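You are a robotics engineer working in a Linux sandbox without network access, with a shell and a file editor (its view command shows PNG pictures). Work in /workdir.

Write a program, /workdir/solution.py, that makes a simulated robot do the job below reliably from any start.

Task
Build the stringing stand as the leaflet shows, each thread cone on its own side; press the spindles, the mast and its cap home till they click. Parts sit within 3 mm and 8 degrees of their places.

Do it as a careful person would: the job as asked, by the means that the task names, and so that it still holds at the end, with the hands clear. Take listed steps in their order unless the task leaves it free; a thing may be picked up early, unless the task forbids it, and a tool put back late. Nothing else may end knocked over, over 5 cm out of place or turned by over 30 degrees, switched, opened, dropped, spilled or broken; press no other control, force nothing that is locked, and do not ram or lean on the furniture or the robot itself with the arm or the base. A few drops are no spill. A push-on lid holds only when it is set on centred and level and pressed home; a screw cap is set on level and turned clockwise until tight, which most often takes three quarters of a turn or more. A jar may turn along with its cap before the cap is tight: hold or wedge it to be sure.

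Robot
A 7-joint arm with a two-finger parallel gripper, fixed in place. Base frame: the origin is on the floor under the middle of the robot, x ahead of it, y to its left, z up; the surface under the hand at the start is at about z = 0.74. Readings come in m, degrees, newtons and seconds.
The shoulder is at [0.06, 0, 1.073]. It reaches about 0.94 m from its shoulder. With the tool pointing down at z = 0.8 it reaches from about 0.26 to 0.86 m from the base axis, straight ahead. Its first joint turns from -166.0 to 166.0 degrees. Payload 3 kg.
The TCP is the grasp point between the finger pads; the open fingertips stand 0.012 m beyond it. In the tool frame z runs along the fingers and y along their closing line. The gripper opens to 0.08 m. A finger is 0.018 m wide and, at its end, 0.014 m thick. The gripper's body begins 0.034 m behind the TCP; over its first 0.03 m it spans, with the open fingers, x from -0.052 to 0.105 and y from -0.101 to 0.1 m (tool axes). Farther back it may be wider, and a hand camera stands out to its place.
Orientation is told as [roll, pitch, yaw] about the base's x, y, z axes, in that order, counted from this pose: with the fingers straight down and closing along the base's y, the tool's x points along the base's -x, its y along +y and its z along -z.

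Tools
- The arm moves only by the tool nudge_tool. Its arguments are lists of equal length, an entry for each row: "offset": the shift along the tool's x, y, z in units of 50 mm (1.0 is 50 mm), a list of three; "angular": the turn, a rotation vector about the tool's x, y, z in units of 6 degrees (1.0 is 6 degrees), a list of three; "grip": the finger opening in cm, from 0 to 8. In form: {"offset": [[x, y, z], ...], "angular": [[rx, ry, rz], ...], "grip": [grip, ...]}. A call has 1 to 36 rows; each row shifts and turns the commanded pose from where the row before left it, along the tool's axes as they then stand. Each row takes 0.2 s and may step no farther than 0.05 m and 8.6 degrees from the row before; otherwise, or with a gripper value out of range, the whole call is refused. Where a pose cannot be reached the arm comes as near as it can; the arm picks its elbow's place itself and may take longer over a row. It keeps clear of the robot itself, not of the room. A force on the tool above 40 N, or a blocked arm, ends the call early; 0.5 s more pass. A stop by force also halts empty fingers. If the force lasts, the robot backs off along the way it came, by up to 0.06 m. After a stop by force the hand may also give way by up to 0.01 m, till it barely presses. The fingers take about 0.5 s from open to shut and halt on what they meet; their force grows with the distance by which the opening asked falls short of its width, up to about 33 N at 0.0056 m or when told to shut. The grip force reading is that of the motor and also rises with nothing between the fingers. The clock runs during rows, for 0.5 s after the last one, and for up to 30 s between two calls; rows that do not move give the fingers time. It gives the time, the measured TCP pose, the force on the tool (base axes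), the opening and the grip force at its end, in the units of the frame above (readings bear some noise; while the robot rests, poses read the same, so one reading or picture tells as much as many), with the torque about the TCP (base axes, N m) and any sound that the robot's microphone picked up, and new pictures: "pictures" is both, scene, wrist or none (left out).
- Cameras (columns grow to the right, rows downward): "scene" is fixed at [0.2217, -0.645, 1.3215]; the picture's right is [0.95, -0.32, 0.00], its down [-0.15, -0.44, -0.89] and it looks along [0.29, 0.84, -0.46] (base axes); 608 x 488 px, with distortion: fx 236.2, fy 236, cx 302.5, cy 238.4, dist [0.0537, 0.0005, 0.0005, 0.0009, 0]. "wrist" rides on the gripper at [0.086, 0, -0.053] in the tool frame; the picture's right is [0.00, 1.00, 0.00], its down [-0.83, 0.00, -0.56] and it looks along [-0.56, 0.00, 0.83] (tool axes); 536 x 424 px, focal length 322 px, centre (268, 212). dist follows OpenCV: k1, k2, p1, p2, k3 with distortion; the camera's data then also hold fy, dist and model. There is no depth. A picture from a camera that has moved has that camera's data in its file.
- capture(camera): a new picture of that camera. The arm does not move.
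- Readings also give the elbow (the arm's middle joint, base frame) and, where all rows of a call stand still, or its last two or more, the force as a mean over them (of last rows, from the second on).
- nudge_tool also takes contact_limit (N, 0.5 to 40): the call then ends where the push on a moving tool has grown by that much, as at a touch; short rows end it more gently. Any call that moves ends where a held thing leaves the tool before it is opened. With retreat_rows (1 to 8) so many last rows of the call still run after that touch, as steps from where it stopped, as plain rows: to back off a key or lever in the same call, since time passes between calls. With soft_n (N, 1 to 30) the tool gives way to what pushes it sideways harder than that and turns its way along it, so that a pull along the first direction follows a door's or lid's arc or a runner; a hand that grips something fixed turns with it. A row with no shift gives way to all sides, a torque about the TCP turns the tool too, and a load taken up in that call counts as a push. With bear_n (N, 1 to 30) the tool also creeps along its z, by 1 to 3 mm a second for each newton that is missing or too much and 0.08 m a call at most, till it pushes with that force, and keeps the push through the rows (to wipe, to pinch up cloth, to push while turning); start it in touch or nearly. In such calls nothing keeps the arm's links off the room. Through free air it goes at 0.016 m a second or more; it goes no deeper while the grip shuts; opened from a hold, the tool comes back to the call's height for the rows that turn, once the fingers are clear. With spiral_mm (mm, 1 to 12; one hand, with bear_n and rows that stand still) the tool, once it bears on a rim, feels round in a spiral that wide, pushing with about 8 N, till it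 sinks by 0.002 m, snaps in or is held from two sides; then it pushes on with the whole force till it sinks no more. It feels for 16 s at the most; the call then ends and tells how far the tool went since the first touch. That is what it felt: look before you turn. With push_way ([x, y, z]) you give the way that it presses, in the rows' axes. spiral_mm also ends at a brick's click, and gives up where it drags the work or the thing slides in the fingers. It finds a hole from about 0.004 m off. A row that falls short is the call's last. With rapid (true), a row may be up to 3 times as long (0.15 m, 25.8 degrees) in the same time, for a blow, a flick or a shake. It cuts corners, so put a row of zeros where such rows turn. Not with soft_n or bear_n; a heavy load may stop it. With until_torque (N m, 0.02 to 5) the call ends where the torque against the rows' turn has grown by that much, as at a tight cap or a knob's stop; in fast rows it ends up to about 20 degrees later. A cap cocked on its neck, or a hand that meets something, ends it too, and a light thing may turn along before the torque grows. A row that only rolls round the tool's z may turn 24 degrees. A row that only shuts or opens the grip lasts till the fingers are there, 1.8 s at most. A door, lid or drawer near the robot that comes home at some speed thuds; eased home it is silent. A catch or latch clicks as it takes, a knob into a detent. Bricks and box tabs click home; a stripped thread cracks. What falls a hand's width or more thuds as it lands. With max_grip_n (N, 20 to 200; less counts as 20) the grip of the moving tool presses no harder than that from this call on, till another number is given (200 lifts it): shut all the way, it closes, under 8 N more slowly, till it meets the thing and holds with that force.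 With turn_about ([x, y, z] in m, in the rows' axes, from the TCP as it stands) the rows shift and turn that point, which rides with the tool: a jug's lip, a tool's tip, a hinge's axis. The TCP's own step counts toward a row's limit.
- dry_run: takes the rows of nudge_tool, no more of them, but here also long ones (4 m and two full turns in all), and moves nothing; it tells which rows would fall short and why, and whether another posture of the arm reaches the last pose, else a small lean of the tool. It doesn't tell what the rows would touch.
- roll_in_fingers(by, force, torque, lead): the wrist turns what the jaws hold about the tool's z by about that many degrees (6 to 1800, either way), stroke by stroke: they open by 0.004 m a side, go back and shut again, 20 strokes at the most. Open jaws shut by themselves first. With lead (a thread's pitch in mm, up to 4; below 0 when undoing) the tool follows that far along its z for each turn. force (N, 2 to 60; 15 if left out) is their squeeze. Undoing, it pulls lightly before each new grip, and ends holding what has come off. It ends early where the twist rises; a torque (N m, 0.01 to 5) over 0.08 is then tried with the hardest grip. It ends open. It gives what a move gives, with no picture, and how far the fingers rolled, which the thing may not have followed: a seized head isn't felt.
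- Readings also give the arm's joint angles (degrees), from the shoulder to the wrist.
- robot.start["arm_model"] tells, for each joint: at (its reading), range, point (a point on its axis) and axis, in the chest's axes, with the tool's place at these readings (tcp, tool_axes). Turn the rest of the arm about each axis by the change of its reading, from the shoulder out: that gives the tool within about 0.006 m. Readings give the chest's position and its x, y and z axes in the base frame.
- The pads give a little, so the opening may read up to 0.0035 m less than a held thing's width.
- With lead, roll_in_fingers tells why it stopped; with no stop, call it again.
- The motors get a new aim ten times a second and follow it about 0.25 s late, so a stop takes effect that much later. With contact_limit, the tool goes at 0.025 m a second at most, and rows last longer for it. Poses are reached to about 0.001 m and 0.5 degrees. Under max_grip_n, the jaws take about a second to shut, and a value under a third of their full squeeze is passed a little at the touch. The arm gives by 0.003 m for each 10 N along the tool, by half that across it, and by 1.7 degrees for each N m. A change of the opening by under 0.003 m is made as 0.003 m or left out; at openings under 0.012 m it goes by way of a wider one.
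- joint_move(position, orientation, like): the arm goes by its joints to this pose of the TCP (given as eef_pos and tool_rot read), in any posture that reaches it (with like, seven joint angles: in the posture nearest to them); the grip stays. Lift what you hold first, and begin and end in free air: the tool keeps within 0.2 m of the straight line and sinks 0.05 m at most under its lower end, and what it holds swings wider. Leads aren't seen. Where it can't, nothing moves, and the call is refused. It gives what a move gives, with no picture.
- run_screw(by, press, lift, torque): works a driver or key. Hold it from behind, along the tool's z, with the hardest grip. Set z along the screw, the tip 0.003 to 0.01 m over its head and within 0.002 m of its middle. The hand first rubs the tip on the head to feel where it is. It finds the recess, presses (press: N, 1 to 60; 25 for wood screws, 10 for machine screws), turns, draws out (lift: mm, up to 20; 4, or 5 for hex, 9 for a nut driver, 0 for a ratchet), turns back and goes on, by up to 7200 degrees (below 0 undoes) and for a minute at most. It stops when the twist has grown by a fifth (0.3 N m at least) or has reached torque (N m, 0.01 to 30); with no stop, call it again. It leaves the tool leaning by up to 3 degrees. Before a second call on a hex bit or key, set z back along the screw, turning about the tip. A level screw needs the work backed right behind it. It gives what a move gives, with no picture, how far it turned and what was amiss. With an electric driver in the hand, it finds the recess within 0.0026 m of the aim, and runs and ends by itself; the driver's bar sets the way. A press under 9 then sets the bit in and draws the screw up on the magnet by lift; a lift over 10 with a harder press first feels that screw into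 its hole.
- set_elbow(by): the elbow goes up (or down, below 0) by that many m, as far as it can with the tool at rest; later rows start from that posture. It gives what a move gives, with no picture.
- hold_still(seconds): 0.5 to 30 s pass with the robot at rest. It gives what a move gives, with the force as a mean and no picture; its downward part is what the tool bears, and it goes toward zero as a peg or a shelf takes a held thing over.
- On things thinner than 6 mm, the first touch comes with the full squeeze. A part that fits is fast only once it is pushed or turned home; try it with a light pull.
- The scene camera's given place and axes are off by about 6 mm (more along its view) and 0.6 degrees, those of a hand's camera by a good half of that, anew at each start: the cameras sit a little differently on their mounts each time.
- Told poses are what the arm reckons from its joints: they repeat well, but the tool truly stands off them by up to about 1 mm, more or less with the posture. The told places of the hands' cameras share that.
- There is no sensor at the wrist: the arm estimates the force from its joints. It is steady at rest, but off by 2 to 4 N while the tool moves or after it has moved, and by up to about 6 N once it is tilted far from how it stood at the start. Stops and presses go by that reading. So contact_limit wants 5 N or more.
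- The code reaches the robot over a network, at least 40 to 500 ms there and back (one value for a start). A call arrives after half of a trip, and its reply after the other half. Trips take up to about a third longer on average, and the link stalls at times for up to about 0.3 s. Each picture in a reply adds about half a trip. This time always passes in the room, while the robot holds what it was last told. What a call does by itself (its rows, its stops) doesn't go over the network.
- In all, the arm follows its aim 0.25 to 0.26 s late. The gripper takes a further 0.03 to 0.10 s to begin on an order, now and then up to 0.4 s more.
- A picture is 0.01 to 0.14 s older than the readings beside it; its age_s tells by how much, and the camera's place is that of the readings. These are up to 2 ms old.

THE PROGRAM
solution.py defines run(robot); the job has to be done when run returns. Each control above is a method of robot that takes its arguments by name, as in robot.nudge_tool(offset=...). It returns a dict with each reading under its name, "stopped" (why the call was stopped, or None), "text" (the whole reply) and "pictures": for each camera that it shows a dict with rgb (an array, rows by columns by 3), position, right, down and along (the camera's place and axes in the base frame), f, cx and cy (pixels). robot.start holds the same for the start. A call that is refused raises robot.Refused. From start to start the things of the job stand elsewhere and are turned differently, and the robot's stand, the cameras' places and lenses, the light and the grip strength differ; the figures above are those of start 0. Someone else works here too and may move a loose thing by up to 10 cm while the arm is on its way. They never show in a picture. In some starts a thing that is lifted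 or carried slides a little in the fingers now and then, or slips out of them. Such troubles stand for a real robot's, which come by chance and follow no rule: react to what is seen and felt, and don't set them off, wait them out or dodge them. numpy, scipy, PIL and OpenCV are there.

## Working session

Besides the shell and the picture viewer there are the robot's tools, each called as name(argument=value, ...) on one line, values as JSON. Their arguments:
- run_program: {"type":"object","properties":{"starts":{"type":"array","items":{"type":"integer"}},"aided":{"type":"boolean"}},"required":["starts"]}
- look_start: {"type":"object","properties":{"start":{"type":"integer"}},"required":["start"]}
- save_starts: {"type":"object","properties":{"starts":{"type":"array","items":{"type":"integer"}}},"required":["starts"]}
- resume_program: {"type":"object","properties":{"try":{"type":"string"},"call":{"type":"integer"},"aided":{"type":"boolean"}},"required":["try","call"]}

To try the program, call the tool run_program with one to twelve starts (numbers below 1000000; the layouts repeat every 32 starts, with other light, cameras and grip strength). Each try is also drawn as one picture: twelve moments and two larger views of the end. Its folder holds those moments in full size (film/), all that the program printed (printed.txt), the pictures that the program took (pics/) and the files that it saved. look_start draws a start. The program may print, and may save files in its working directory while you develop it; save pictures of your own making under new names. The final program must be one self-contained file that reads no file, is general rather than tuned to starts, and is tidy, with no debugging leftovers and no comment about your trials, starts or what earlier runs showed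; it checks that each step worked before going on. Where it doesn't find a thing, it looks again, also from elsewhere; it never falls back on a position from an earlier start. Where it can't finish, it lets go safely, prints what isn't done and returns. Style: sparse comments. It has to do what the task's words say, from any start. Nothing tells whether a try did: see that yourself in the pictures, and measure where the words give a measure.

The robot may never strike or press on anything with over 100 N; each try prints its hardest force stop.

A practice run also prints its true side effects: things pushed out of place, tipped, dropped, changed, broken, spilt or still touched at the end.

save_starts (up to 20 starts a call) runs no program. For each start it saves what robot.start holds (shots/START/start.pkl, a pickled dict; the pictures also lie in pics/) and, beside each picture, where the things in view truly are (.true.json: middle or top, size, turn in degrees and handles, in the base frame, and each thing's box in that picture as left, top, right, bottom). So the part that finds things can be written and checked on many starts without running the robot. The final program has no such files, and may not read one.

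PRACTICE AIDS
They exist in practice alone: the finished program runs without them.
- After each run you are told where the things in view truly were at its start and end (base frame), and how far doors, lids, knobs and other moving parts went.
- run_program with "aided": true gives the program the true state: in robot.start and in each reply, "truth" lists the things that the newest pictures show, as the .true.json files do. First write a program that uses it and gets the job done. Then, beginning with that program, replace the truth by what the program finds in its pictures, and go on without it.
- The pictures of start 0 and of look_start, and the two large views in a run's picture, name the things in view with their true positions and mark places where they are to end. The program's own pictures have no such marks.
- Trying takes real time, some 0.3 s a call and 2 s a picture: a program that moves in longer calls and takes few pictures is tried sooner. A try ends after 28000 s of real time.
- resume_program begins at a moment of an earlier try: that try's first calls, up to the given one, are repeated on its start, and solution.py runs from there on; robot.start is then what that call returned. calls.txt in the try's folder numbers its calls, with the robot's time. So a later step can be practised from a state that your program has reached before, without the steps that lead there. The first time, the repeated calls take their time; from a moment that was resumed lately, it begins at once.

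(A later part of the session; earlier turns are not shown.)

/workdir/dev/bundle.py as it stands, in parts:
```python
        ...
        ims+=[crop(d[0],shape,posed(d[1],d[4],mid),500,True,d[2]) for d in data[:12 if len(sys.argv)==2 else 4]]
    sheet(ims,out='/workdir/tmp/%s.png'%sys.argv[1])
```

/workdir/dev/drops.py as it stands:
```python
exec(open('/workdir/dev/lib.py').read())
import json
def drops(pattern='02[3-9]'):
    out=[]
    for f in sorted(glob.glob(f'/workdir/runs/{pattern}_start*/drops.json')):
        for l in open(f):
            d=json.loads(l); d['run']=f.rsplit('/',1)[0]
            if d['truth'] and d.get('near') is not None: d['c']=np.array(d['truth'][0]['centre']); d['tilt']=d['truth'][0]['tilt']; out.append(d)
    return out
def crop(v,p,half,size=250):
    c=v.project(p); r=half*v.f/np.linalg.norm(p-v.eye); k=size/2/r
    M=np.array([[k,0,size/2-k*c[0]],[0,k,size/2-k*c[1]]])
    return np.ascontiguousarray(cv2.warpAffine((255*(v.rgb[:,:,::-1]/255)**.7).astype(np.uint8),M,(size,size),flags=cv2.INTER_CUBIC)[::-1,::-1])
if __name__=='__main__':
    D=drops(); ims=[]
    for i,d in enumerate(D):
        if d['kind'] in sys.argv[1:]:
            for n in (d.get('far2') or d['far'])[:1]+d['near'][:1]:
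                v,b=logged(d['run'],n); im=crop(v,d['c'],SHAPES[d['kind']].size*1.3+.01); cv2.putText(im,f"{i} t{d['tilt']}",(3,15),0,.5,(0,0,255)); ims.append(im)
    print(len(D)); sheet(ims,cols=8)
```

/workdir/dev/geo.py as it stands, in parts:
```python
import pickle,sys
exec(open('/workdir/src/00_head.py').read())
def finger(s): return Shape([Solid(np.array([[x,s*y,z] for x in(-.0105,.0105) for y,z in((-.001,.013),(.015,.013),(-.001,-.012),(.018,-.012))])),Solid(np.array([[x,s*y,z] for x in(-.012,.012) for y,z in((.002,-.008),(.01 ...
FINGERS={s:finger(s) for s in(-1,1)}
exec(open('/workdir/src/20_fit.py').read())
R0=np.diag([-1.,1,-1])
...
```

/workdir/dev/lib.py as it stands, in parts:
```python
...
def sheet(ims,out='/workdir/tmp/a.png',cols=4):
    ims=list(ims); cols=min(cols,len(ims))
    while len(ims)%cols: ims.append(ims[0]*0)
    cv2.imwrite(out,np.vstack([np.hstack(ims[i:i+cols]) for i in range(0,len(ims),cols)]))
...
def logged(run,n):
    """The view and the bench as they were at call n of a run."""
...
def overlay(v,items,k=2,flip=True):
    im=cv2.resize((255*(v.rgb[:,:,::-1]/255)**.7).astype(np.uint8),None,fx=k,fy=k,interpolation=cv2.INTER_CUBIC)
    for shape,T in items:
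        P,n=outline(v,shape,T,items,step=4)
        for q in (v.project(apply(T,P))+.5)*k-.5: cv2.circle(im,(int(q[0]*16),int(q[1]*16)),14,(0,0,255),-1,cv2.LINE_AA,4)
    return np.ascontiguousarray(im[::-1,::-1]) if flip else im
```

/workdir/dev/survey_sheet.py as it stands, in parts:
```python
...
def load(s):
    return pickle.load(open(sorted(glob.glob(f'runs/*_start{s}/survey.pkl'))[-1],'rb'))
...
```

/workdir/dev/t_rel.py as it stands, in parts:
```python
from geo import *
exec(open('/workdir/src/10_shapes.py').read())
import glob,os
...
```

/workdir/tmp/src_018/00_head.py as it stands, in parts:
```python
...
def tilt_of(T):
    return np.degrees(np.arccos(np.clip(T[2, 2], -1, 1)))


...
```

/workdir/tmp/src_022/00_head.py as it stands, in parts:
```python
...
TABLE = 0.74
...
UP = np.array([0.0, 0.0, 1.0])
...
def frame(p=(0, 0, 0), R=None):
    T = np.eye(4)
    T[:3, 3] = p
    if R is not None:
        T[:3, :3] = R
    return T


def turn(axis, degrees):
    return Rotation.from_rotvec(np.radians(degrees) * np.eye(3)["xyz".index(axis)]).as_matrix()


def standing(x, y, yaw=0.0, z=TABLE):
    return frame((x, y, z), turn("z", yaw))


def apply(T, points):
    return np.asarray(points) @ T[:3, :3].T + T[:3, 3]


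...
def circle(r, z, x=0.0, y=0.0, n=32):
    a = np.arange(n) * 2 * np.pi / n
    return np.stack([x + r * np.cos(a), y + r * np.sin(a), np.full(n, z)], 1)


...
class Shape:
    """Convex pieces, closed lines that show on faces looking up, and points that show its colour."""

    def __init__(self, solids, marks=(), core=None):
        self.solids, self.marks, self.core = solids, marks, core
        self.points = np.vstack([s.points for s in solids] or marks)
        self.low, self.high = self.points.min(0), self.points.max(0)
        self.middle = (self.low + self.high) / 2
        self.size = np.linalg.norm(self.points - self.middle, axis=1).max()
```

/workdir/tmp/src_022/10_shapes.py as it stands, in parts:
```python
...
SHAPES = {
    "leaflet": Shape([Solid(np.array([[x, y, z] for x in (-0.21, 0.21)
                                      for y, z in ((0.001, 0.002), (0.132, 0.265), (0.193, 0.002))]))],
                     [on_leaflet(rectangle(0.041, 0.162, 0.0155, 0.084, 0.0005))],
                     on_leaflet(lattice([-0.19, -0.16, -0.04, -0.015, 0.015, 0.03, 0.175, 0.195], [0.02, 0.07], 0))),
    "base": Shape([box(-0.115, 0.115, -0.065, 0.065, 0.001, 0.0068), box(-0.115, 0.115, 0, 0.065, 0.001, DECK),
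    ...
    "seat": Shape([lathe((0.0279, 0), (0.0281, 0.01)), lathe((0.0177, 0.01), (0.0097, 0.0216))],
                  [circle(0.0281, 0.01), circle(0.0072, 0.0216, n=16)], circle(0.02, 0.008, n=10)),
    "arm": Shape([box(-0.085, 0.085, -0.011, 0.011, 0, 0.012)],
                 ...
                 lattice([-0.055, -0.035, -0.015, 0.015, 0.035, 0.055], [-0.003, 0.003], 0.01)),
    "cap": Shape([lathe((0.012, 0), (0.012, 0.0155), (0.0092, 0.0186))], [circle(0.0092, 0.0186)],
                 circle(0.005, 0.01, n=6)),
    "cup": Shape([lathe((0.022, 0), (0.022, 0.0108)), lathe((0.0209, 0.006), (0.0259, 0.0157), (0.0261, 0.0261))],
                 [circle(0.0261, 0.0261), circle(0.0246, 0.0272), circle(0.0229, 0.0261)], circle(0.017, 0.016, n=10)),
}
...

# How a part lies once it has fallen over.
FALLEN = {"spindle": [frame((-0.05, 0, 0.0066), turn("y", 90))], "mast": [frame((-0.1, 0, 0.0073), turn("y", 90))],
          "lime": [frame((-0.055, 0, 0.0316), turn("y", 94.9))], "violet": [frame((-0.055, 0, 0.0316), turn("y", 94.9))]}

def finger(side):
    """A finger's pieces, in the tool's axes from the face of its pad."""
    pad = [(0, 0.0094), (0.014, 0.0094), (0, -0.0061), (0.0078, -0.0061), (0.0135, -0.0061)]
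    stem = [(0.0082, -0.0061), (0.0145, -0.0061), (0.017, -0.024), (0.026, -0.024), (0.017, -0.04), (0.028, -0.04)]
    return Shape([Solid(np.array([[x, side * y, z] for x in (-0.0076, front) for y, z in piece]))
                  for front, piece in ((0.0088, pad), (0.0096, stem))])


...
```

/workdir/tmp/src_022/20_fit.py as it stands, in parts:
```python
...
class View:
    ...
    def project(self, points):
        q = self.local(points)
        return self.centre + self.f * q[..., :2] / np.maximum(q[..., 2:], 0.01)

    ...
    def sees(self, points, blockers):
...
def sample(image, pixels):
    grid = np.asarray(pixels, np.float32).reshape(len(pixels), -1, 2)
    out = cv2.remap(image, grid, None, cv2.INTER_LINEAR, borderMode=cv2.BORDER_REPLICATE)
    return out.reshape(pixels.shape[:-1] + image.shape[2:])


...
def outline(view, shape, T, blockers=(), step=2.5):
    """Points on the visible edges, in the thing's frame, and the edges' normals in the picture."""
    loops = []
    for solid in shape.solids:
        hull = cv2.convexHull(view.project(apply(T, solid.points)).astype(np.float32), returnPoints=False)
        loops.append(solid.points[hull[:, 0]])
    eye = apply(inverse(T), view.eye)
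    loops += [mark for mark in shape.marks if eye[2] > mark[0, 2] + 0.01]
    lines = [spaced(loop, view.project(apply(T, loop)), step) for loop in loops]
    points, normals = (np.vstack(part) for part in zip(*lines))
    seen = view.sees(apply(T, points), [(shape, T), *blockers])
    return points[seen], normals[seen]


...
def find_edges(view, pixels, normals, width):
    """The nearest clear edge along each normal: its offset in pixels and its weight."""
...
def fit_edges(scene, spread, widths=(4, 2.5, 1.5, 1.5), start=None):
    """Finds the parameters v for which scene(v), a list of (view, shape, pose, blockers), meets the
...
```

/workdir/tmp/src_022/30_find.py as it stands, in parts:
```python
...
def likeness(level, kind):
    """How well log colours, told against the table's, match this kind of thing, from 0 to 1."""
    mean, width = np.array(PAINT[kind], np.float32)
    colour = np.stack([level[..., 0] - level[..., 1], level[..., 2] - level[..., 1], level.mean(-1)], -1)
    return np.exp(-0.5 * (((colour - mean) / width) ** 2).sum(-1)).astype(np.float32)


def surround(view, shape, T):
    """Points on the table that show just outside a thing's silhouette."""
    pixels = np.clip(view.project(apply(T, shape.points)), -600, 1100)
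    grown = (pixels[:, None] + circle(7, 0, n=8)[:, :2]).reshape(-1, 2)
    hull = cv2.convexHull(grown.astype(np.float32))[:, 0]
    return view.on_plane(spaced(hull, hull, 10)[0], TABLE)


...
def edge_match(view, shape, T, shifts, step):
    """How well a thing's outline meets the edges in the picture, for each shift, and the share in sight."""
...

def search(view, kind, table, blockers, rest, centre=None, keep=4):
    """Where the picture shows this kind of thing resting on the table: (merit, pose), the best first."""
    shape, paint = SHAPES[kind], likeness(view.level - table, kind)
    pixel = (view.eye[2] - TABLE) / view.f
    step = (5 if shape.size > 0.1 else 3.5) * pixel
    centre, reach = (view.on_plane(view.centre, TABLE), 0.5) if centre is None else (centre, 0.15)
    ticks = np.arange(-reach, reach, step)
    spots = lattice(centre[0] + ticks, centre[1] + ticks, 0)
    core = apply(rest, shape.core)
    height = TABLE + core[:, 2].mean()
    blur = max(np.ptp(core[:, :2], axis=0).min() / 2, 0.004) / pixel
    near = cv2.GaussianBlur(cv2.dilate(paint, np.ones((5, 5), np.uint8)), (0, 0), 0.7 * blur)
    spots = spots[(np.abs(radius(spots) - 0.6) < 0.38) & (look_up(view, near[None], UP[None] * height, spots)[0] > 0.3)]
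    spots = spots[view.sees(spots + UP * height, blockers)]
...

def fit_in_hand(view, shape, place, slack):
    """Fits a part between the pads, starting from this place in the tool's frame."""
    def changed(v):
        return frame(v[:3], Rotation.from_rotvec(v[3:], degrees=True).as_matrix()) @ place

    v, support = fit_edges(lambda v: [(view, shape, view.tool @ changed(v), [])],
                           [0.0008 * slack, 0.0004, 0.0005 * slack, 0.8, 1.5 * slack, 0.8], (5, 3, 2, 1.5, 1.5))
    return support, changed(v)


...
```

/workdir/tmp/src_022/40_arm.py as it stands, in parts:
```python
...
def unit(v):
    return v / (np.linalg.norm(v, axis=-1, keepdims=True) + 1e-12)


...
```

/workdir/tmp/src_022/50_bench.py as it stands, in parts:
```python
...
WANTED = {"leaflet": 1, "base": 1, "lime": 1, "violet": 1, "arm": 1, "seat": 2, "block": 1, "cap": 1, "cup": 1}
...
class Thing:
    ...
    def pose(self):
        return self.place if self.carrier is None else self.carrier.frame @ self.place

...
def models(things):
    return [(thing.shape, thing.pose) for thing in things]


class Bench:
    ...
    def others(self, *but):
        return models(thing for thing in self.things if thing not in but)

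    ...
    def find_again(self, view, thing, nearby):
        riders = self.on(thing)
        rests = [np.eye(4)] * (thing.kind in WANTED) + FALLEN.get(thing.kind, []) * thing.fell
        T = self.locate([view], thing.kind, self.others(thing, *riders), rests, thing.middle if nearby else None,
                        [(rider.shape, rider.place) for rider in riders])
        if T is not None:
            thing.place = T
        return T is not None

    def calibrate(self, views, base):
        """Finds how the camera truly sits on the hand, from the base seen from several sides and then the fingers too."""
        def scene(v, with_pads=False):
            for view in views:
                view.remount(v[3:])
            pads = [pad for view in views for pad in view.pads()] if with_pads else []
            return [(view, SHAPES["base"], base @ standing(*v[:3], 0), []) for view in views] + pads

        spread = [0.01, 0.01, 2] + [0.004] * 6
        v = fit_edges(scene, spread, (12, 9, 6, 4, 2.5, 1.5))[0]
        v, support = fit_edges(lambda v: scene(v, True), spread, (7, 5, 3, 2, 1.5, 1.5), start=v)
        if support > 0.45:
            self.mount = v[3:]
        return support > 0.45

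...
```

View /workdir/tmp/a.png

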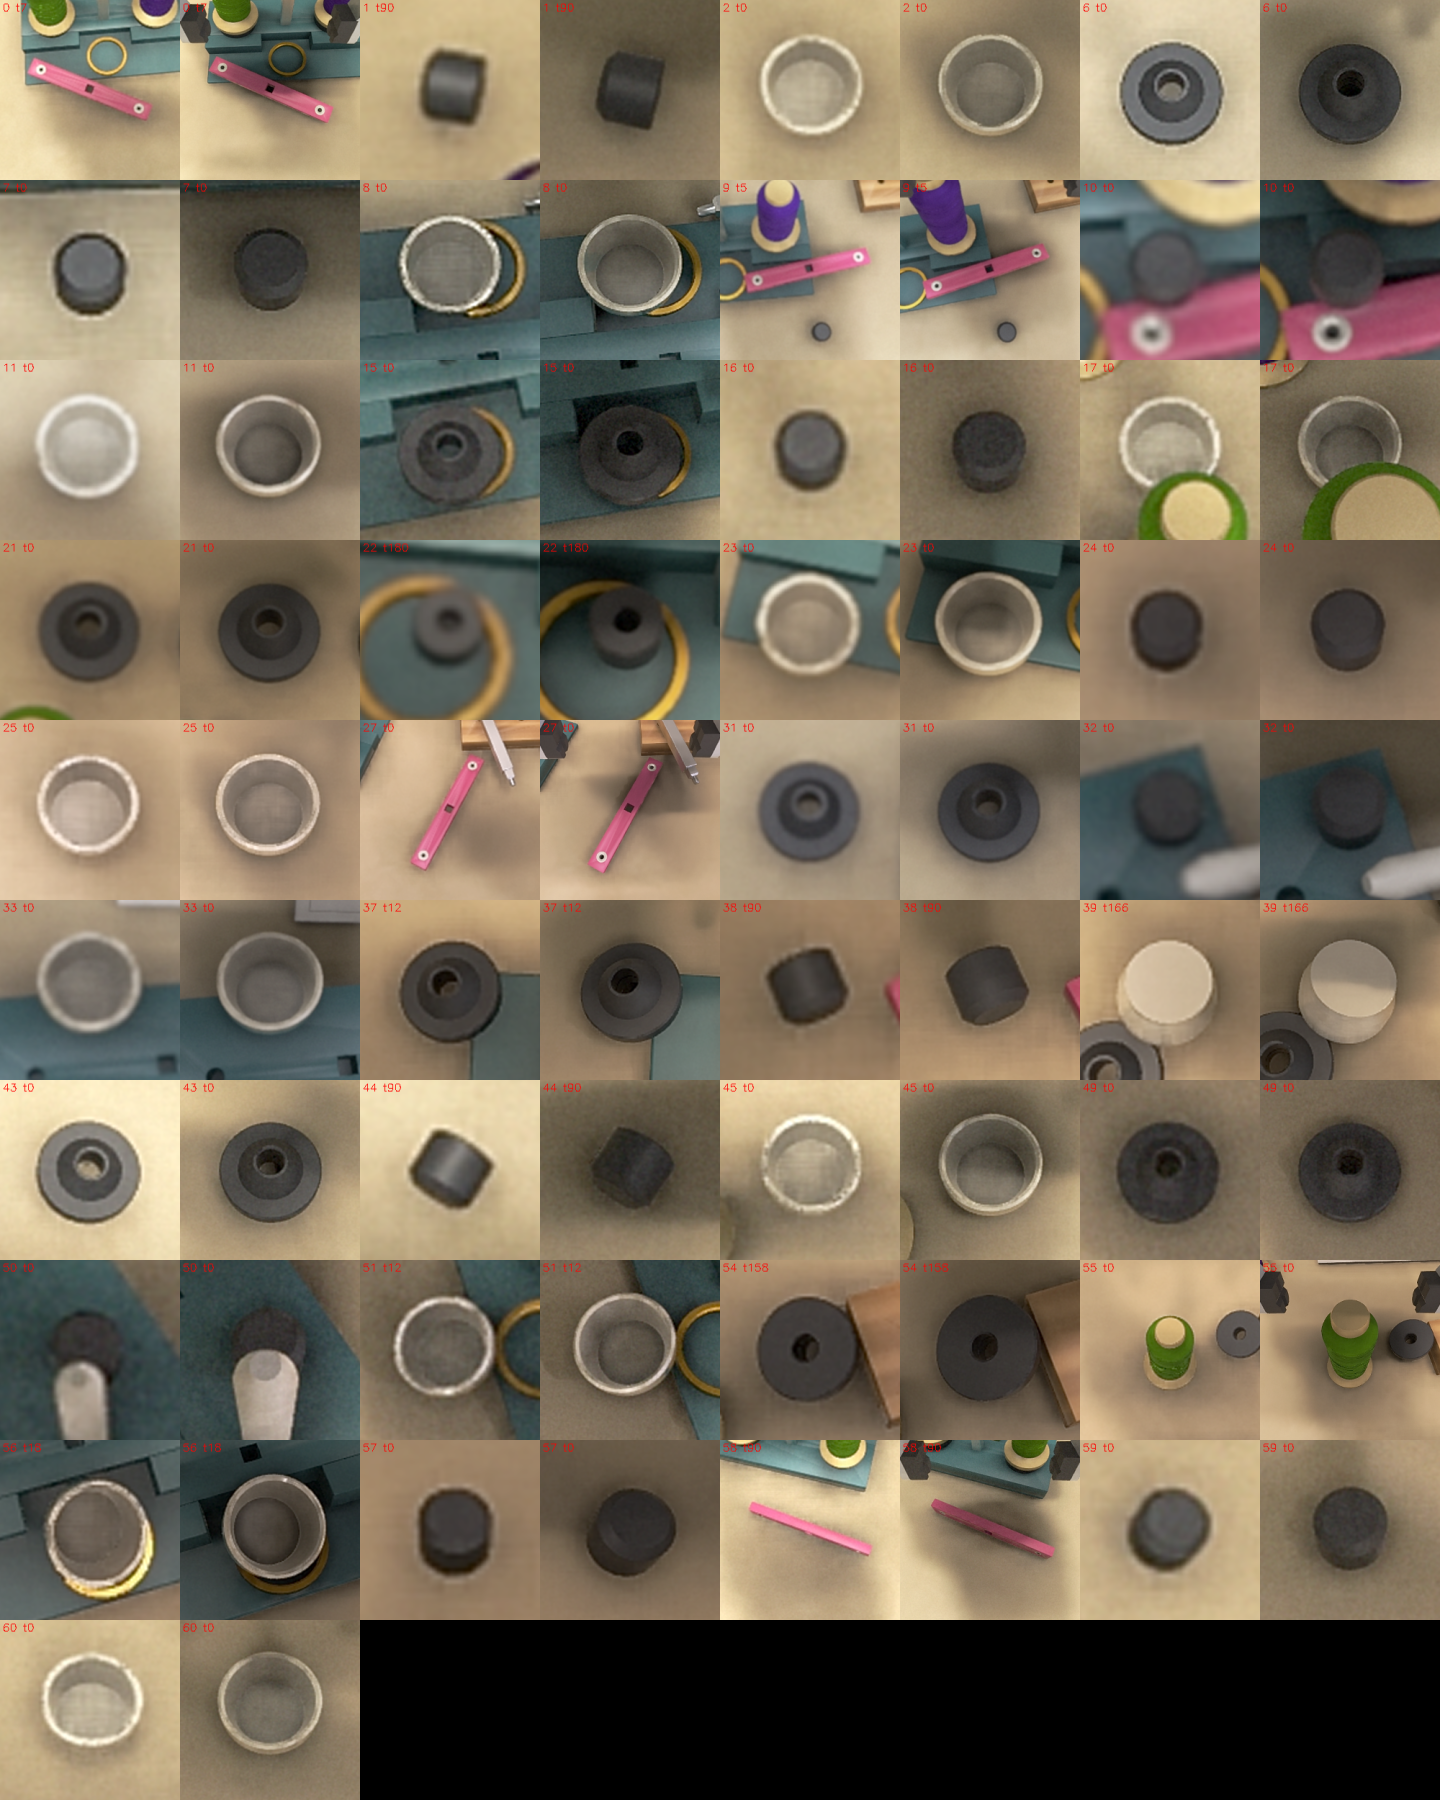

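```bash
cd /workdir && export OMP_NUM_THREADS=1 && cat > dev/ed.py <<'E'
def sub(f,a,b):
    f='/workdir/src/'+f; s=open(f).read(); assert s.count(a)==1,(f,a,s.count(a)); open(f,'w').write(s.replace(a,b))
def between_(f,a,z,b):
    """Replaces from a up to (not including) z."""
    f='/workdir/src/'+f; s=open(f).read(); assert s.count(a)==1,(f,a,s.count(a)); i=s.index(a); j=s.index(z,i+len(a)) if z else len(s); open(f,'w').write(s[:i]+b+s[j:])
E
python3 - <<'E'
exec(open('/workdir/dev/ed.py').read())
sub('00_head.py','''def standing(''','''def about(point, rotvec):
    """A turn about a point, by a rotation vector in degrees."""
    return frame(point, Rotation.from_rotvec(rotvec, degrees=True).as_matrix()) @ frame(-point)


def standing(''')
sub('00_head.py','''closed lines that show on faces looking up,''','''closed lines that show on its faces (at z = 0 from below),''')
sub('10_shapes.py','''[circle(0.0281, 0.01), circle(0.0072, 0.0216, n=16)], circle(0.02, 0.008, n=10)),''','''[circle(0.0281, 0.01), circle(0.0072, 0.0216, n=16), circle(0.0072, 0, n=16)], circle(0.02, 0.008, n=10)),''')
sub('10_shapes.py','''[circle(0.0092, 0.0186)],
                 circle(0.005, 0.01, n=6)),''','''
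                 [circle(0.0092, 0.0186), circle(0.0037, 0, n=12)], circle(0.005, 0.01, n=6)),''')
sub('10_shapes.py','''[circle(0.0261, 0.0261), circle(0.0246, 0.0272), circle(0.0229, 0.0261)], circle(0.017, 0.016, n=10)),''','''[circle(0.0261, 0.0261), circle(0.0246, 0.0272), circle(0.0229, 0.0261), circle(0.022, 0)],
                 circle(0.017, 0.016, n=10)),''')
between_('10_shapes.py','# How a part lies once','def finger','''# The tilts at which a part can come to rest.
TILTS = {"spindle": (0, 90), "mast": (0, 90), "lime": (0, 95), "violet": (0, 95), "seat": (0, 90, 180), "arm": (0,),
         "cap": (0, 90, 180), "cup": (0, 76, 180)}


def resting(kind, tilt, axis="y"):
    """A part's pose on a level top, tilted that far, with its middle over the origin."""
    shape, R = SHAPES[kind], turn(axis, tilt)
    return frame(-(R @ shape.middle) * [1, 1, 0] - UP * (shape.points @ R[2]).min(), R)


RESTS = {kind: [resting(kind, tilt) for tilt in tilts] for kind, tilts in TILTS.items()}
RESTS["arm"].append(resting("arm", 90, "x"))


''')
sub('20_fit.py','''if eye[2] > mark[0, 2] + 0.01]''','''if (eye[2] > mark[0, 2] + 0.01 if mark[0, 2] else eye[2] < -0.01)]''')
sub('30_find.py','''def search(view, kind, table, blockers, rest, centre=None, keep=4):''','''def search(view, kind, table, blockers, rest, centre=None, reach=0.15, keep=4):''')
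sub('30_find.py','''if centre is None else (centre, 0.15)''','''if centre is None else (centre, reach)''')
sub('30_find.py','''def fit_in_hand(''','''def raise_along_sight(view, views, shape, T):
    """Of the poses that look like T in one picture, but lie higher or lean, the one that the others bear out."""
    middle, length = apply(T, shape.middle), T[:3, np.argmax(shape.high - shape.low)]
    ray = unit(view.eye - middle)
    found = []
    for lean in (0, -7, 7, -14, 14, -22, 22) if shape.size > 0.045 and abs(length[2]) < 0.5 else (0,):
        U = about(middle, lean * unit(np.cross(ray, length))) @ T
        rises = TABLE + np.arange(0, 0.033, 0.002) - apply(U, shape.points)[:, 2].min()
        shifts = rises[:, None] * ray / ray[2]
        match = sum(np.multiply(*edge_match(other, shape, U, shifts, 4)) for other in views)
        found.append((match.max(), frame(shifts[match.argmax()]) @ U))
    return max(found, key=lambda f: f[0])


def fit_freely(views, shape, T, blockers):
    """Shifts and turns a thing in all ways till it meets the edges in these pictures."""
    middle = apply(T, shape.middle)

    def changed(v):
        return frame(v[:3]) @ about(middle, v[3:]) @ T

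    v, _ = fit_edges(lambda v: [(view, shape, changed(v), blockers) for view in views], [0.005] * 3 + [8] * 3, (5, 4, 3, 2, 1.5))
    return changed(v)


def fit_in_hand(''')
sub('50_bench.py','''        rests = [np.eye(4)] * (thing.kind in WANTED) + FALLEN.get(thing.kind, []) * thing.fell
''','''        rests = [np.eye(4)]
''')
sub('50_bench.py','''    def calibrate(''','''    def agreement(self, views, kind, T, blockers):
        """How well these pictures together show a part at this pose."""
        shape, shares, merits = SHAPES[kind], [], []
        for view in views:
            seen = view.sees(apply(T, shape.core), blockers)
            points, normals = outline(view, shape, T, blockers)
            if seen.mean() > 0.3 and len(points) > 10:
                offsets, weights = find_edges(view, view.project(apply(T, points)), normals, 1.5)
                inner = sample(view.level, view.project(apply(T, shape.core[seen])))
                around = np.median(sample(view.level, view.project(surround(view, shape, T))), 0)
                colour = max(likeness(inner - table, kind).mean() for table in (self.table, around))
                shares.append(seen.mean())
                merits.append((np.mean(weights * np.exp(-offsets ** 2)),colour))
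        return np.array(shares), np.array(merits)

    def calibrate(''')
E
cat > dev/t_cand.py <<'E'
exec(open('/workdir/dev/drops.py').read().split("if __name__")[0])
D=drops()
for i in range(int(sys.argv[1]),len(D),2):
    d=D[i]; kind=d['kind']; t0=time.time()
    L=[logged(d['run'],n) for n in d.get('far2') or d['far']]; views=[l[0] for l in L]; b=L[0][1]; part=b.things[d['index']]
    tall=models(t for t in b.things if t is not part and t.kind not in('base','block')); others=b.others(part)
    C=[]
    for v in views:
        for rest in RESTS[kind]:
            for m,T in search(v,kind,b.table,tall,frame(UP*.012)@rest,d['c']+[.03,.03,0]):
                s,U=raise_along_sight(v,views,part.shape,T); C.append((s,m,U))
    C.sort(key=lambda c:-c[0]); out=[]
    for s,m,U in C[:40]:
        e=np.linalg.norm(apply(U,part.shape.middle)-d['c']); out.append((e<.012,s,m,e,tilt_of(U)))
    k=[j for j,o in enumerate(out) if o[0]]
    print(i,kind,d['tilt'],f'{time.time()-t0:.0f}s',len(C),'good ranks',k[:6],*['(s%.2f m%.2f e%.0f t%.0f)'%(o[1],o[2],o[3]*1e3,o[4]) for o in [out[j] for j in k[:1]]+[o for o in out if not o[0]][:1]],flush=True)
E
(python3 dev/t_cand.py 0 > tmp/o0 & python3 dev/t_cand.py 1 > tmp/o1; wait); sort -k2,2 -k1,1n tmp/o0 tmp/o1
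```

```text
0 arm 7 4s 24 good ranks [0, 1, 2, 3, 4, 5] (s2.34 m0.49 e0 t0) (s1.63 m0.35 e22 t90)
9 arm 5 4s 24 good ranks [0, 1, 2, 3, 6, 7] (s2.33 m0.44 e3 t7) (s1.75 m0.33 e18 t90)
27 arm 0 4s 24 good ranks [0, 1, 2, 3, 4, 7] (s2.24 m0.36 e2 t0) (s1.83 m0.22 e36 t89)
58 arm 90 3s 22 good ranks [0, 1, 2, 3, 4, 7] (s2.24 m0.56 e3 t90) (s2.14 m0.34 e13 t90)
1 cap 90 3s 34 good ranks [0, 1, 2, 3, 4, 5] (s2.61 m0.59 e2 t90) (s1.48 m0.00 e163 t0)
7 cap 0 3s 36 good ranks [0, 1, 2, 3, 4, 5] (s2.63 m0.67 e1 t0) (s2.18 m0.10 e159 t0)
10 cap 0 3s 36 good ranks [0, 1, 2, 3, 4, 5] (s1.96 m0.41 e2 t0) (s1.46 m0.07 e77 t0)
16 cap 0 2s 35 good ranks [0, 1, 2, 3, 4, 5] (s2.57 m0.51 e4 t0) (s1.87 m0.08 e165 t180)
22 cap 180 2s 36 good ranks [0, 1, 2, 3, 4, 5] (s2.05 m0.24 e8 t0) (s1.89 m0.07 e214 t0)
24 cap 0 2s 36 good ranks [0, 1, 2, 3, 4, 5] (s2.52 m0.59 e1 t0) (s1.84 m0.00 e88 t0)
32 cap 0 2s 36 good ranks [0, 1, 2, 3, 4, 5] (s2.12 m0.52 e1 t0) (s1.58 m0.13 e32 t90)
38 cap 90 2s 36 good ranks [0, 1, 2, 3, 4, 5] (s2.54 m0.62 e1 t90) (s1.33 m0.08 e177 t0)
44 cap 90 3s 36 good ranks [0, 1, 2, 3, 4, 5] (s2.60 m0.59 e1 t90) (s2.24 m0.10 e168 t0)
50 cap 0 3s 36 good ranks [0, 1, 2, 3, 4, 6] (s1.76 m0.32 e1 t0) (s1.56 m0.12 e129 t90)
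57 cap 0 2s 29 good ranks [0, 1, 2, 3, 4, 5] (s2.40 m0.47 e2 t0) (s0.96 m0.00 e160 t0)
59 cap 0 1s 18 good ranks [0, 1, 2, 3, 4, 5] (s2.54 m0.58 e1 t0)
2 cup 0 5s 25 good ranks [0, 1, 2, 3, 4, 5] (s2.50 m0.22 e2 t0) (s2.31 m0.12 e17 t180)
8 cup 0 6s 36 good ranks [0, 1, 2, 3, 5] (s2.70 m0.31 e1 t0) (s2.58 m0.00 e15 t180)
11 cup 0 6s 36 good ranks [0, 1, 2, 3, 4, 5] (s2.45 m0.32 e1 t0) (s1.64 m0.10 e17 t180)
17 cup 0 2s 18 good ranks [0, 1, 2, 3, 4, 5] (s2.42 m0.25 e2 t0) (s1.57 m0.15 e20 t76)
23 cup 0 5s 35 good ranks [0, 1, 2, 3, 4, 5] (s2.57 m0.24 e4 t0) (s2.29 m0.13 e22 t180)
25 cup 0 6s 28 good ranks [0, 1, 2, 3, 4, 5] (s2.52 m0.33 e1 t0) (s1.51 m0.21 e30 t76)
33 cup 0 5s 36 good ranks [0, 1, 2, 3, 6] (s2.55 m0.23 e4 t0) (s2.32 m0.00 e105 t0)
39 cup 166 3s 32 good ranks [0, 1, 2, 3, 4, 5] (s2.28 m0.20 e5 t0) (s1.80 m0.08 e16 t180)
45 cup 0 3s 36 good ranks [0, 1, 2, 3, 4, 5] (s2.47 m0.17 e1 t0) (s1.97 m0.09 e19 t180)
51 cup 12 4s 30 good ranks [0, 1, 3, 4, 5, 7] (s2.67 m0.18 e3 t0) (s2.61 m0.00 e18 t180)
56 cup 18 8s 36 good ranks [0, 2, 3, 5, 11] (s2.62 m0.17 e7 t0) (s2.59 m0.19 e14 t0)
60 cup 0 4s 28 good ranks [0, 1, 2, 3, 4, 5] (s2.50 m0.22 e0 t0) (s1.92 m0.09 e20 t0)
55 lime 0 2s 15 good ranks [0, 1, 2] (s2.42 m0.34 e1 t0) (s1.12 m0.07 e30 t73)
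5 mast 104 22s 24 good ranks [0, 1, 2, 3, 4, 5] (s2.24 m0.28 e8 t103) (s2.07 m0.15 e20 t97)
14 mast 0 26s 24 good ranks [0, 1, 2, 9, 16, 17] (s1.81 m0.17 e2 t0) (s1.67 m0.15 e190 t90)
20 mast 0 19s 24 good ranks [10, 13, 14, 15, 16] (s1.44 m0.12 e3 t0) (s1.56 m0.09 e178 t83)
26 mast 0 19s 24 good ranks [0, 1, 10, 15, 16] (s1.82 m0.12 e1 t0) (s1.64 m0.15 e212 t97)
30 mast 90 22s 24 good ranks [0, 1, 2, 3] (s2.26 m0.27 e3 t90) (s2.13 m0.27 e14 t90)
36 mast 91 27s 24 good ranks [0, 1] (s2.51 m0.15 e1 t90) (s2.25 m0.15 e21 t90)
42 mast 83 27s 24 good ranks [0, 1, 3, 5, 7] (s2.34 m0.23 e9 t83) (s2.26 m0.22 e16 t90)
48 mast 90 41s 24 good ranks [0, 1, 5] (s2.32 m0.11 e4 t90) (s2.24 m0.11 e13 t90)
53 mast 90 18s 24 good ranks [] (s1.64 m0.09 e26 t83)
6 seat 0 3s 24 good ranks [0, 1, 2, 3, 4, 5] (s2.57 m0.45 e1 t0) (s1.66 m0.08 e25 t180)
15 seat 0 2s 18 good ranks [0, 1, 2, 3, 4, 5] (s2.20 m0.39 e2 t0) (s1.47 m0.12 e18 t90)
21 seat 0 3s 29 good ranks [0, 1, 2, 3, 4, 6] (s2.41 m0.53 e1 t0) (s2.15 m0.23 e78 t180)
31 seat 0 2s 28 good ranks [0, 1, 2, 3, 4, 5] (s2.43 m0.45 e1 t0) (s1.53 m0.06 e31 t0)
37 seat 12 3s 34 good ranks [2, 3, 4, 6, 7, 8] (s2.40 m0.58 e1 t0) (s2.56 m0.45 e157 t0)
43 seat 0 2s 28 good ranks [1, 2, 3, 5, 7, 8] (s2.58 m0.21 e1 t0) (s2.61 m0.46 e119 t0)
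49 seat 0 2s 18 good ranks [0, 1, 2, 3, 4, 5] (s2.41 m0.32 e1 t180) (s1.30 m0.10 e32 t90)
54 seat 158 2s 18 good ranks [0, 1, 2, 3, 4, 5] (s2.43 m0.49 e3 t180) (s1.28 m0.13 e22 t90)
3 spindle 0 10s 24 good ranks [0, 1, 2] (s2.34 m0.71 e2 t0) (s1.93 m0.14 e259 t108)
4 spindle 106 8s 24 good ranks [0, 1, 3, 5, 6, 7] (s2.38 m0.42 e4 t103) (s2.09 m0.27 e101 t96)
12 spindle 0 9s 24 good ranks [12, 13, 14] (s2.16 m0.29 e3 t0) (s2.37 m0.16 e159 t90)
13 spindle 0 9s 24 good ranks [14, 15, 16] (s1.97 m0.40 e3 t0) (s2.33 m0.26 e191 t90)
18 spindle 0 9s 24 good ranks [0, 2, 3] (s2.21 m0.29 e3 t0) (s2.20 m0.29 e173 t90)
19 spindle 0 7s 24 good ranks [11, 12, 13] (s2.01 m0.32 e1 t0) (s2.18 m0.27 e176 t90)
28 spindle 90 7s 24 good ranks [0, 1, 2, 3, 4, 5] (s2.40 m0.57 e7 t90) (s2.21 m0.52 e15 t104)
29 spindle 68 8s 24 good ranks [6, 7, 8] (s2.32 m0.44 e4 t69) (s2.47 m0.51 e46 t83)
34 spindle 90 6s 24 good ranks [0, 1, 2, 3, 4, 5] (s2.56 m0.55 e5 t83) (s2.16 m0.47 e15 t90)
35 spindle 0 10s 24 good ranks [6, 7, 8] (s2.38 m0.55 e1 t0) (s2.57 m0.28 e143 t83)
40 spindle 90 7s 24 good ranks [0, 4, 7] (s2.28 m0.25 e6 t90) (s2.18 m0.27 e220 t90)
41 spindle 90 4s 24 good ranks [0, 2, 3, 4, 8] (s2.33 m0.33 e5 t83) (s2.31 m0.26 e81 t97)
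46 spindle 0 12s 24 good ranks [0, 1, 2] (s2.40 m0.49 e1 t0) (s2.28 m0.18 e169 t90)
47 spindle 0 9s 24 good ranks [0, 1, 2] (s2.42 m0.43 e2 t0) (s2.29 m0.39 e148 t0)
52 spindle 90 11s 24 good ranks [0, 1, 2, 3, 4, 5] (s2.28 m0.20 e2 t90) (s1.99 m0.19 e14 t90)
```

```bash
cd /workdir && export OMP_NUM_THREADS=1 && cat > dev/t_cand2.py <<'E'
exec(open('/workdir/dev/drops.py').read().split("if __name__")[0])
D=drops(); R={}
for i in range(int(sys.argv[1]),len(D),2):
    d=D[i]; kind=d['kind']; t0=time.time()
    L=[logged(d['run'],n) for n in d.get('far2') or d['far']]; views=[l[0] for l in L]; b=L[0][1]; part=b.things[d['index']]
    tall=models(t for t in b.things if t is not part and t.kind not in('base','block')); others=b.others(part)
    C=[]
    for v in views:
        for rest in RESTS[kind]:
            for m,T in search(v,kind,b.table,tall,frame(UP*.012)@rest,d['c']+[.03,.03,0]):
                s,U=raise_along_sight(v,views,part.shape,T); C.append((s,m,U))
    R[i]=C
pickle.dump(R,open(f'/workdir/tmp/cand{sys.argv[1]}.pkl','wb'))
E
(python3 dev/t_cand2.py 0 & python3 dev/t_cand2.py 1; wait)
cat > dev/t_cand3.py <<'E'
exec(open('/workdir/dev/drops.py').read().split("if __name__")[0])
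D=drops(); R=pickle.load(open('/workdir/tmp/cand0.pkl','rb')); R.update(pickle.load(open('/workdir/tmp/cand1.pkl','rb'))); ims=[]
for i,d in enumerate(D):
    kind=d['kind']
    if kind not in sys.argv[1:]: continue
    L=[logged(d['run'],n) for n in d.get('far2') or d['far']]; views=[l[0] for l in L]; b=L[0][1]; part=b.things[d['index']]; others=b.others(part)
    out=[]
    for s,m,U in sorted(R[i],key=lambda c:-c[0]**2*c[1])[:10]:
        T=fit_freely(views,part.shape,U,others); sh,me=b.agreement(views,kind,T,others)
        if len(sh)==0: continue
        w=sh**2; e=np.linalg.norm(apply(T,part.shape.middle)-d['c'])
        out.append((w@(me[:,0]*me[:,1])/(w.sum()+.3),e,tilt_of(T),w@me/w.sum(),T))
    out.sort(key=lambda o:-o[0]); ok=lambda o:o[1]<.006 and abs(o[2]-d['tilt'])<12
    g=[o for o in out if ok(o)][:1]; bad=[o for o in out if not ok(o)][:1]
    print(i,kind,d['tilt'],'OK ' if out and ok(out[0]) else 'BAD',*['(m%.2f e%.0f t%.0f s%.2f c%.2f)'%(o[0],o[1]*1e3,o[2],*o[3]) for o in g+bad],flush=True)
    if out and not ok(out[0]):
        v=views[0]; T=out[0][4]; im=overlay(v,[(part.shape,T)],1); cv2.putText(im,str(i),(3,400),0,1,(0,0,255)); ims.append(im)
if ims: sheet(ims,'/workdir/tmp/%s.png'%sys.argv[1])
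E
(python3 dev/t_cand3.py spindle mast > tmp/o0 & python3 dev/t_cand3.py cap cup seat arm lime > tmp/o1; wait); sort -k2,2 -k1,1n tmp/o0 tmp/o1
```

```text
0 arm 7 OK  (m0.53 e1 t7 s0.65 c0.90) (m0.49 e1 t117 s0.60 c0.91)
9 arm 5 OK  (m0.45 e3 t6 s0.63 c0.78) (m0.31 e8 t94 s0.40 c0.86)
27 arm 0 BAD (m0.46 e2 t4 s0.55 c0.92) (m0.48 e14 t107 s0.57 c0.93)
58 arm 90 OK  (m0.51 e2 t89 s0.62 c0.89) (m0.45 e11 t89 s0.56 c0.88)
1 cap 90 OK  (m0.56 e1 t90 s0.69 c0.90) (m0.42 e9 t97 s0.48 c0.96)
7 cap 0 OK  (m0.67 e3 t0 s0.81 c0.91) (m0.58 e5 t180 s0.70 c0.91)
10 cap 0 OK  (m0.40 e2 t2 s0.47 c0.95) (m0.33 e3 t89 s0.38 c0.95)
16 cap 0 OK  (m0.55 e2 t0 s0.69 c0.87) (m0.54 e2 t178 s0.68 c0.88)
22 cap 180 OK  (m0.27 e2 t180 s0.35 c0.85) (m0.15 e2 t90 s0.24 c0.86)
24 cap 0 BAD (m0.55 e1 t1 s0.65 c0.95) (m0.56 e4 t179 s0.65 c0.94)
32 cap 0 OK  (m0.45 e1 t1 s0.59 c0.82) (m0.39 e2 t179 s0.52 c0.82)
38 cap 90 OK  (m0.61 e1 t90 s0.77 c0.87) (m0.38 e6 t95 s0.46 c0.91)
44 cap 90 OK  (m0.62 e2 t91 s0.74 c0.92)
50 cap 0 OK  (m0.27 e1 t3 s0.38 c0.79) (m0.23 e3 t179 s0.34 c0.75)
57 cap 0 BAD (m0.54 e3 t1 s0.63 c0.95) (m0.59 e5 t177 s0.68 c0.95)
59 cap 0 OK  (m0.57 e1 t3 s0.69 c0.92) (m0.53 e4 t176 s0.64 c0.91)
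2 cup 0 OK  (m0.42 e1 t8 s0.61 c0.75) (m0.40 e2 t174 s0.56 c0.79)
8 cup 0 OK  (m0.28 e1 t3 s0.67 c0.46) (m0.20 e172 t80 s0.24 c0.95)
11 cup 0 OK  (m0.39 e2 t1 s0.57 c0.75) (m0.38 e2 t178 s0.58 c0.73)
17 cup 0 OK  (m0.43 e0 t1 s0.63 c0.76) (m0.41 e14 t170 s0.59 c0.77)
23 cup 0 OK  (m0.23 e2 t7 s0.57 c0.45) (m0.21 e13 t171 s0.56 c0.41)
25 cup 0 OK  (m0.45 e2 t5 s0.62 c0.79) (m0.42 e2 t176 s0.56 c0.82)
33 cup 0 BAD (m0.15 e3 t8 s0.56 c0.30) (m0.21 e85 t79 s0.30 c0.96)
39 cup 166 OK  (m0.50 e1 t168 s0.64 c0.88) (m0.32 e12 t9 s0.42 c0.87)
45 cup 0 OK  (m0.40 e2 t5 s0.59 c0.75) (m0.39 e2 t180 s0.56 c0.77)
51 cup 12 OK  (m0.46 e2 t5 s0.65 c0.78) (m0.45 e17 t174 s0.64 c0.77)
56 cup 18 BAD (m0.17 e1 t17 s0.59 c0.30) (m0.23 e151 t83 s0.35 c0.73)
60 cup 0 OK  (m0.45 e3 t4 s0.60 c0.83) (m0.44 e3 t173 s0.57 c0.84)
55 lime 0 OK  (m0.43 e1 t0 s0.71 c0.66) (m0.05 e27 t89 s0.16 c0.35)
5 mast 104 BAD (m0.39 e6 t104 s0.54 c0.81)
14 mast 0 BAD (m0.30 e2 t0 s0.39 c0.86) (m0.31 e196 t92 s0.37 c0.92)
20 mast 0 BAD (m0.25 e184 t84 s0.31 c0.95)
26 mast 0 OK  (m0.25 e1 t0 s0.36 c0.73) (m0.22 e215 t89 s0.28 c0.89)
30 mast 90 OK  (m0.41 e2 t92 s0.54 c0.83) (m0.36 e10 t89 s0.48 c0.82)
36 mast 91 OK  (m0.21 e3 t90 s0.61 c0.39) (m0.18 e19 t89 s0.51 c0.40)
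42 mast 83 OK  (m0.35 e3 t84 s0.58 c0.68) (m0.30 e10 t96 s0.48 c0.68)
48 mast 90 OK  (m0.47 e4 t91 s0.68 c0.77) (m0.40 e12 t91 s0.58 c0.77)
53 mast 90 BAD (m0.25 e24 t91 s0.38 c0.73)
6 seat 0 OK  (m0.54 e2 t0 s0.75 c0.80) (m0.54 e11 t176 s0.72 c0.83)
15 seat 0 OK  (m0.38 e3 t5 s0.46 c0.90) (m0.31 e9 t173 s0.38 c0.89)
21 seat 0 OK  (m0.57 e3 t2 s0.70 c0.90) (m0.55 e12 t172 s0.67 c0.90)
31 seat 0 OK  (m0.56 e2 t2 s0.73 c0.86) (m0.55 e11 t177 s0.70 c0.87)
37 seat 12 OK  (m0.62 e1 t12 s0.73 c0.94) (m0.55 e11 t167 s0.67 c0.91)
43 seat 0 BAD (m0.43 e2 t2 s0.76 c0.63) (m0.43 e10 t174 s0.73 c0.66)
49 seat 0 OK  (m0.56 e2 t1 s0.70 c0.87) (m0.56 e11 t175 s0.72 c0.85)
54 seat 158 OK  (m0.56 e5 t161 s0.66 c0.94) (m0.48 e5 t174 s0.57 c0.94)
3 spindle 0 OK  (m0.64 e1 t0 s0.75 c0.93) (m0.34 e266 t111 s0.50 c0.86)
4 spindle 106 OK  (m0.55 e4 t107 s0.64 c0.94) (m0.44 e3 t71 s0.57 c0.86)
12 spindle 0 OK  (m0.47 e1 t0 s0.55 c0.94) (m0.40 e163 t93 s0.53 c0.85)
13 spindle 0 BAD (m0.41 e1 t0 s0.50 c0.91) (m0.46 e44 t0 s0.54 c0.93)
18 spindle 0 OK  (m0.47 e2 t0 s0.65 c0.79) (m0.37 e171 t85 s0.49 c0.88)
19 spindle 0 OK  (m0.36 e1 t0 s0.53 c0.74) (m0.25 e179 t108 s0.35 c0.88)
28 spindle 90 OK  (m0.58 e2 t89 s0.69 c0.93) (m0.50 e14 t91 s0.60 c0.93)
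29 spindle 68 BAD (m0.55 e3 t66 s0.64 c0.95) (m0.57 e44 t91 s0.68 c0.92)
34 spindle 90 OK  (m0.44 e2 t89 s0.68 c0.71) (m0.36 e12 t93 s0.56 c0.71)
35 spindle 0 OK  (m0.49 e1 t0 s0.76 c0.72) (m0.37 e143 t88 s0.70 c0.58)
40 spindle 90 BAD (m0.32 e1 t95 s0.43 c0.81) (m0.39 e220 t94 s0.51 c0.95)
41 spindle 90 OK  (m0.40 e2 t88 s0.48 c0.91) (m0.36 e83 t99 s0.42 c0.96)
46 spindle 0 OK  (m0.54 e1 t0 s0.74 c0.80) (m0.33 e172 t92 s0.55 c0.69)
47 spindle 0 BAD (m0.46 e1 t0 s0.74 c0.68) (m0.49 e146 t0 s0.70 c0.76)
52 spindle 90 OK  (m0.34 e4 t90 s0.54 c0.70) (m0.31 e15 t87 s0.49 c0.70)
```

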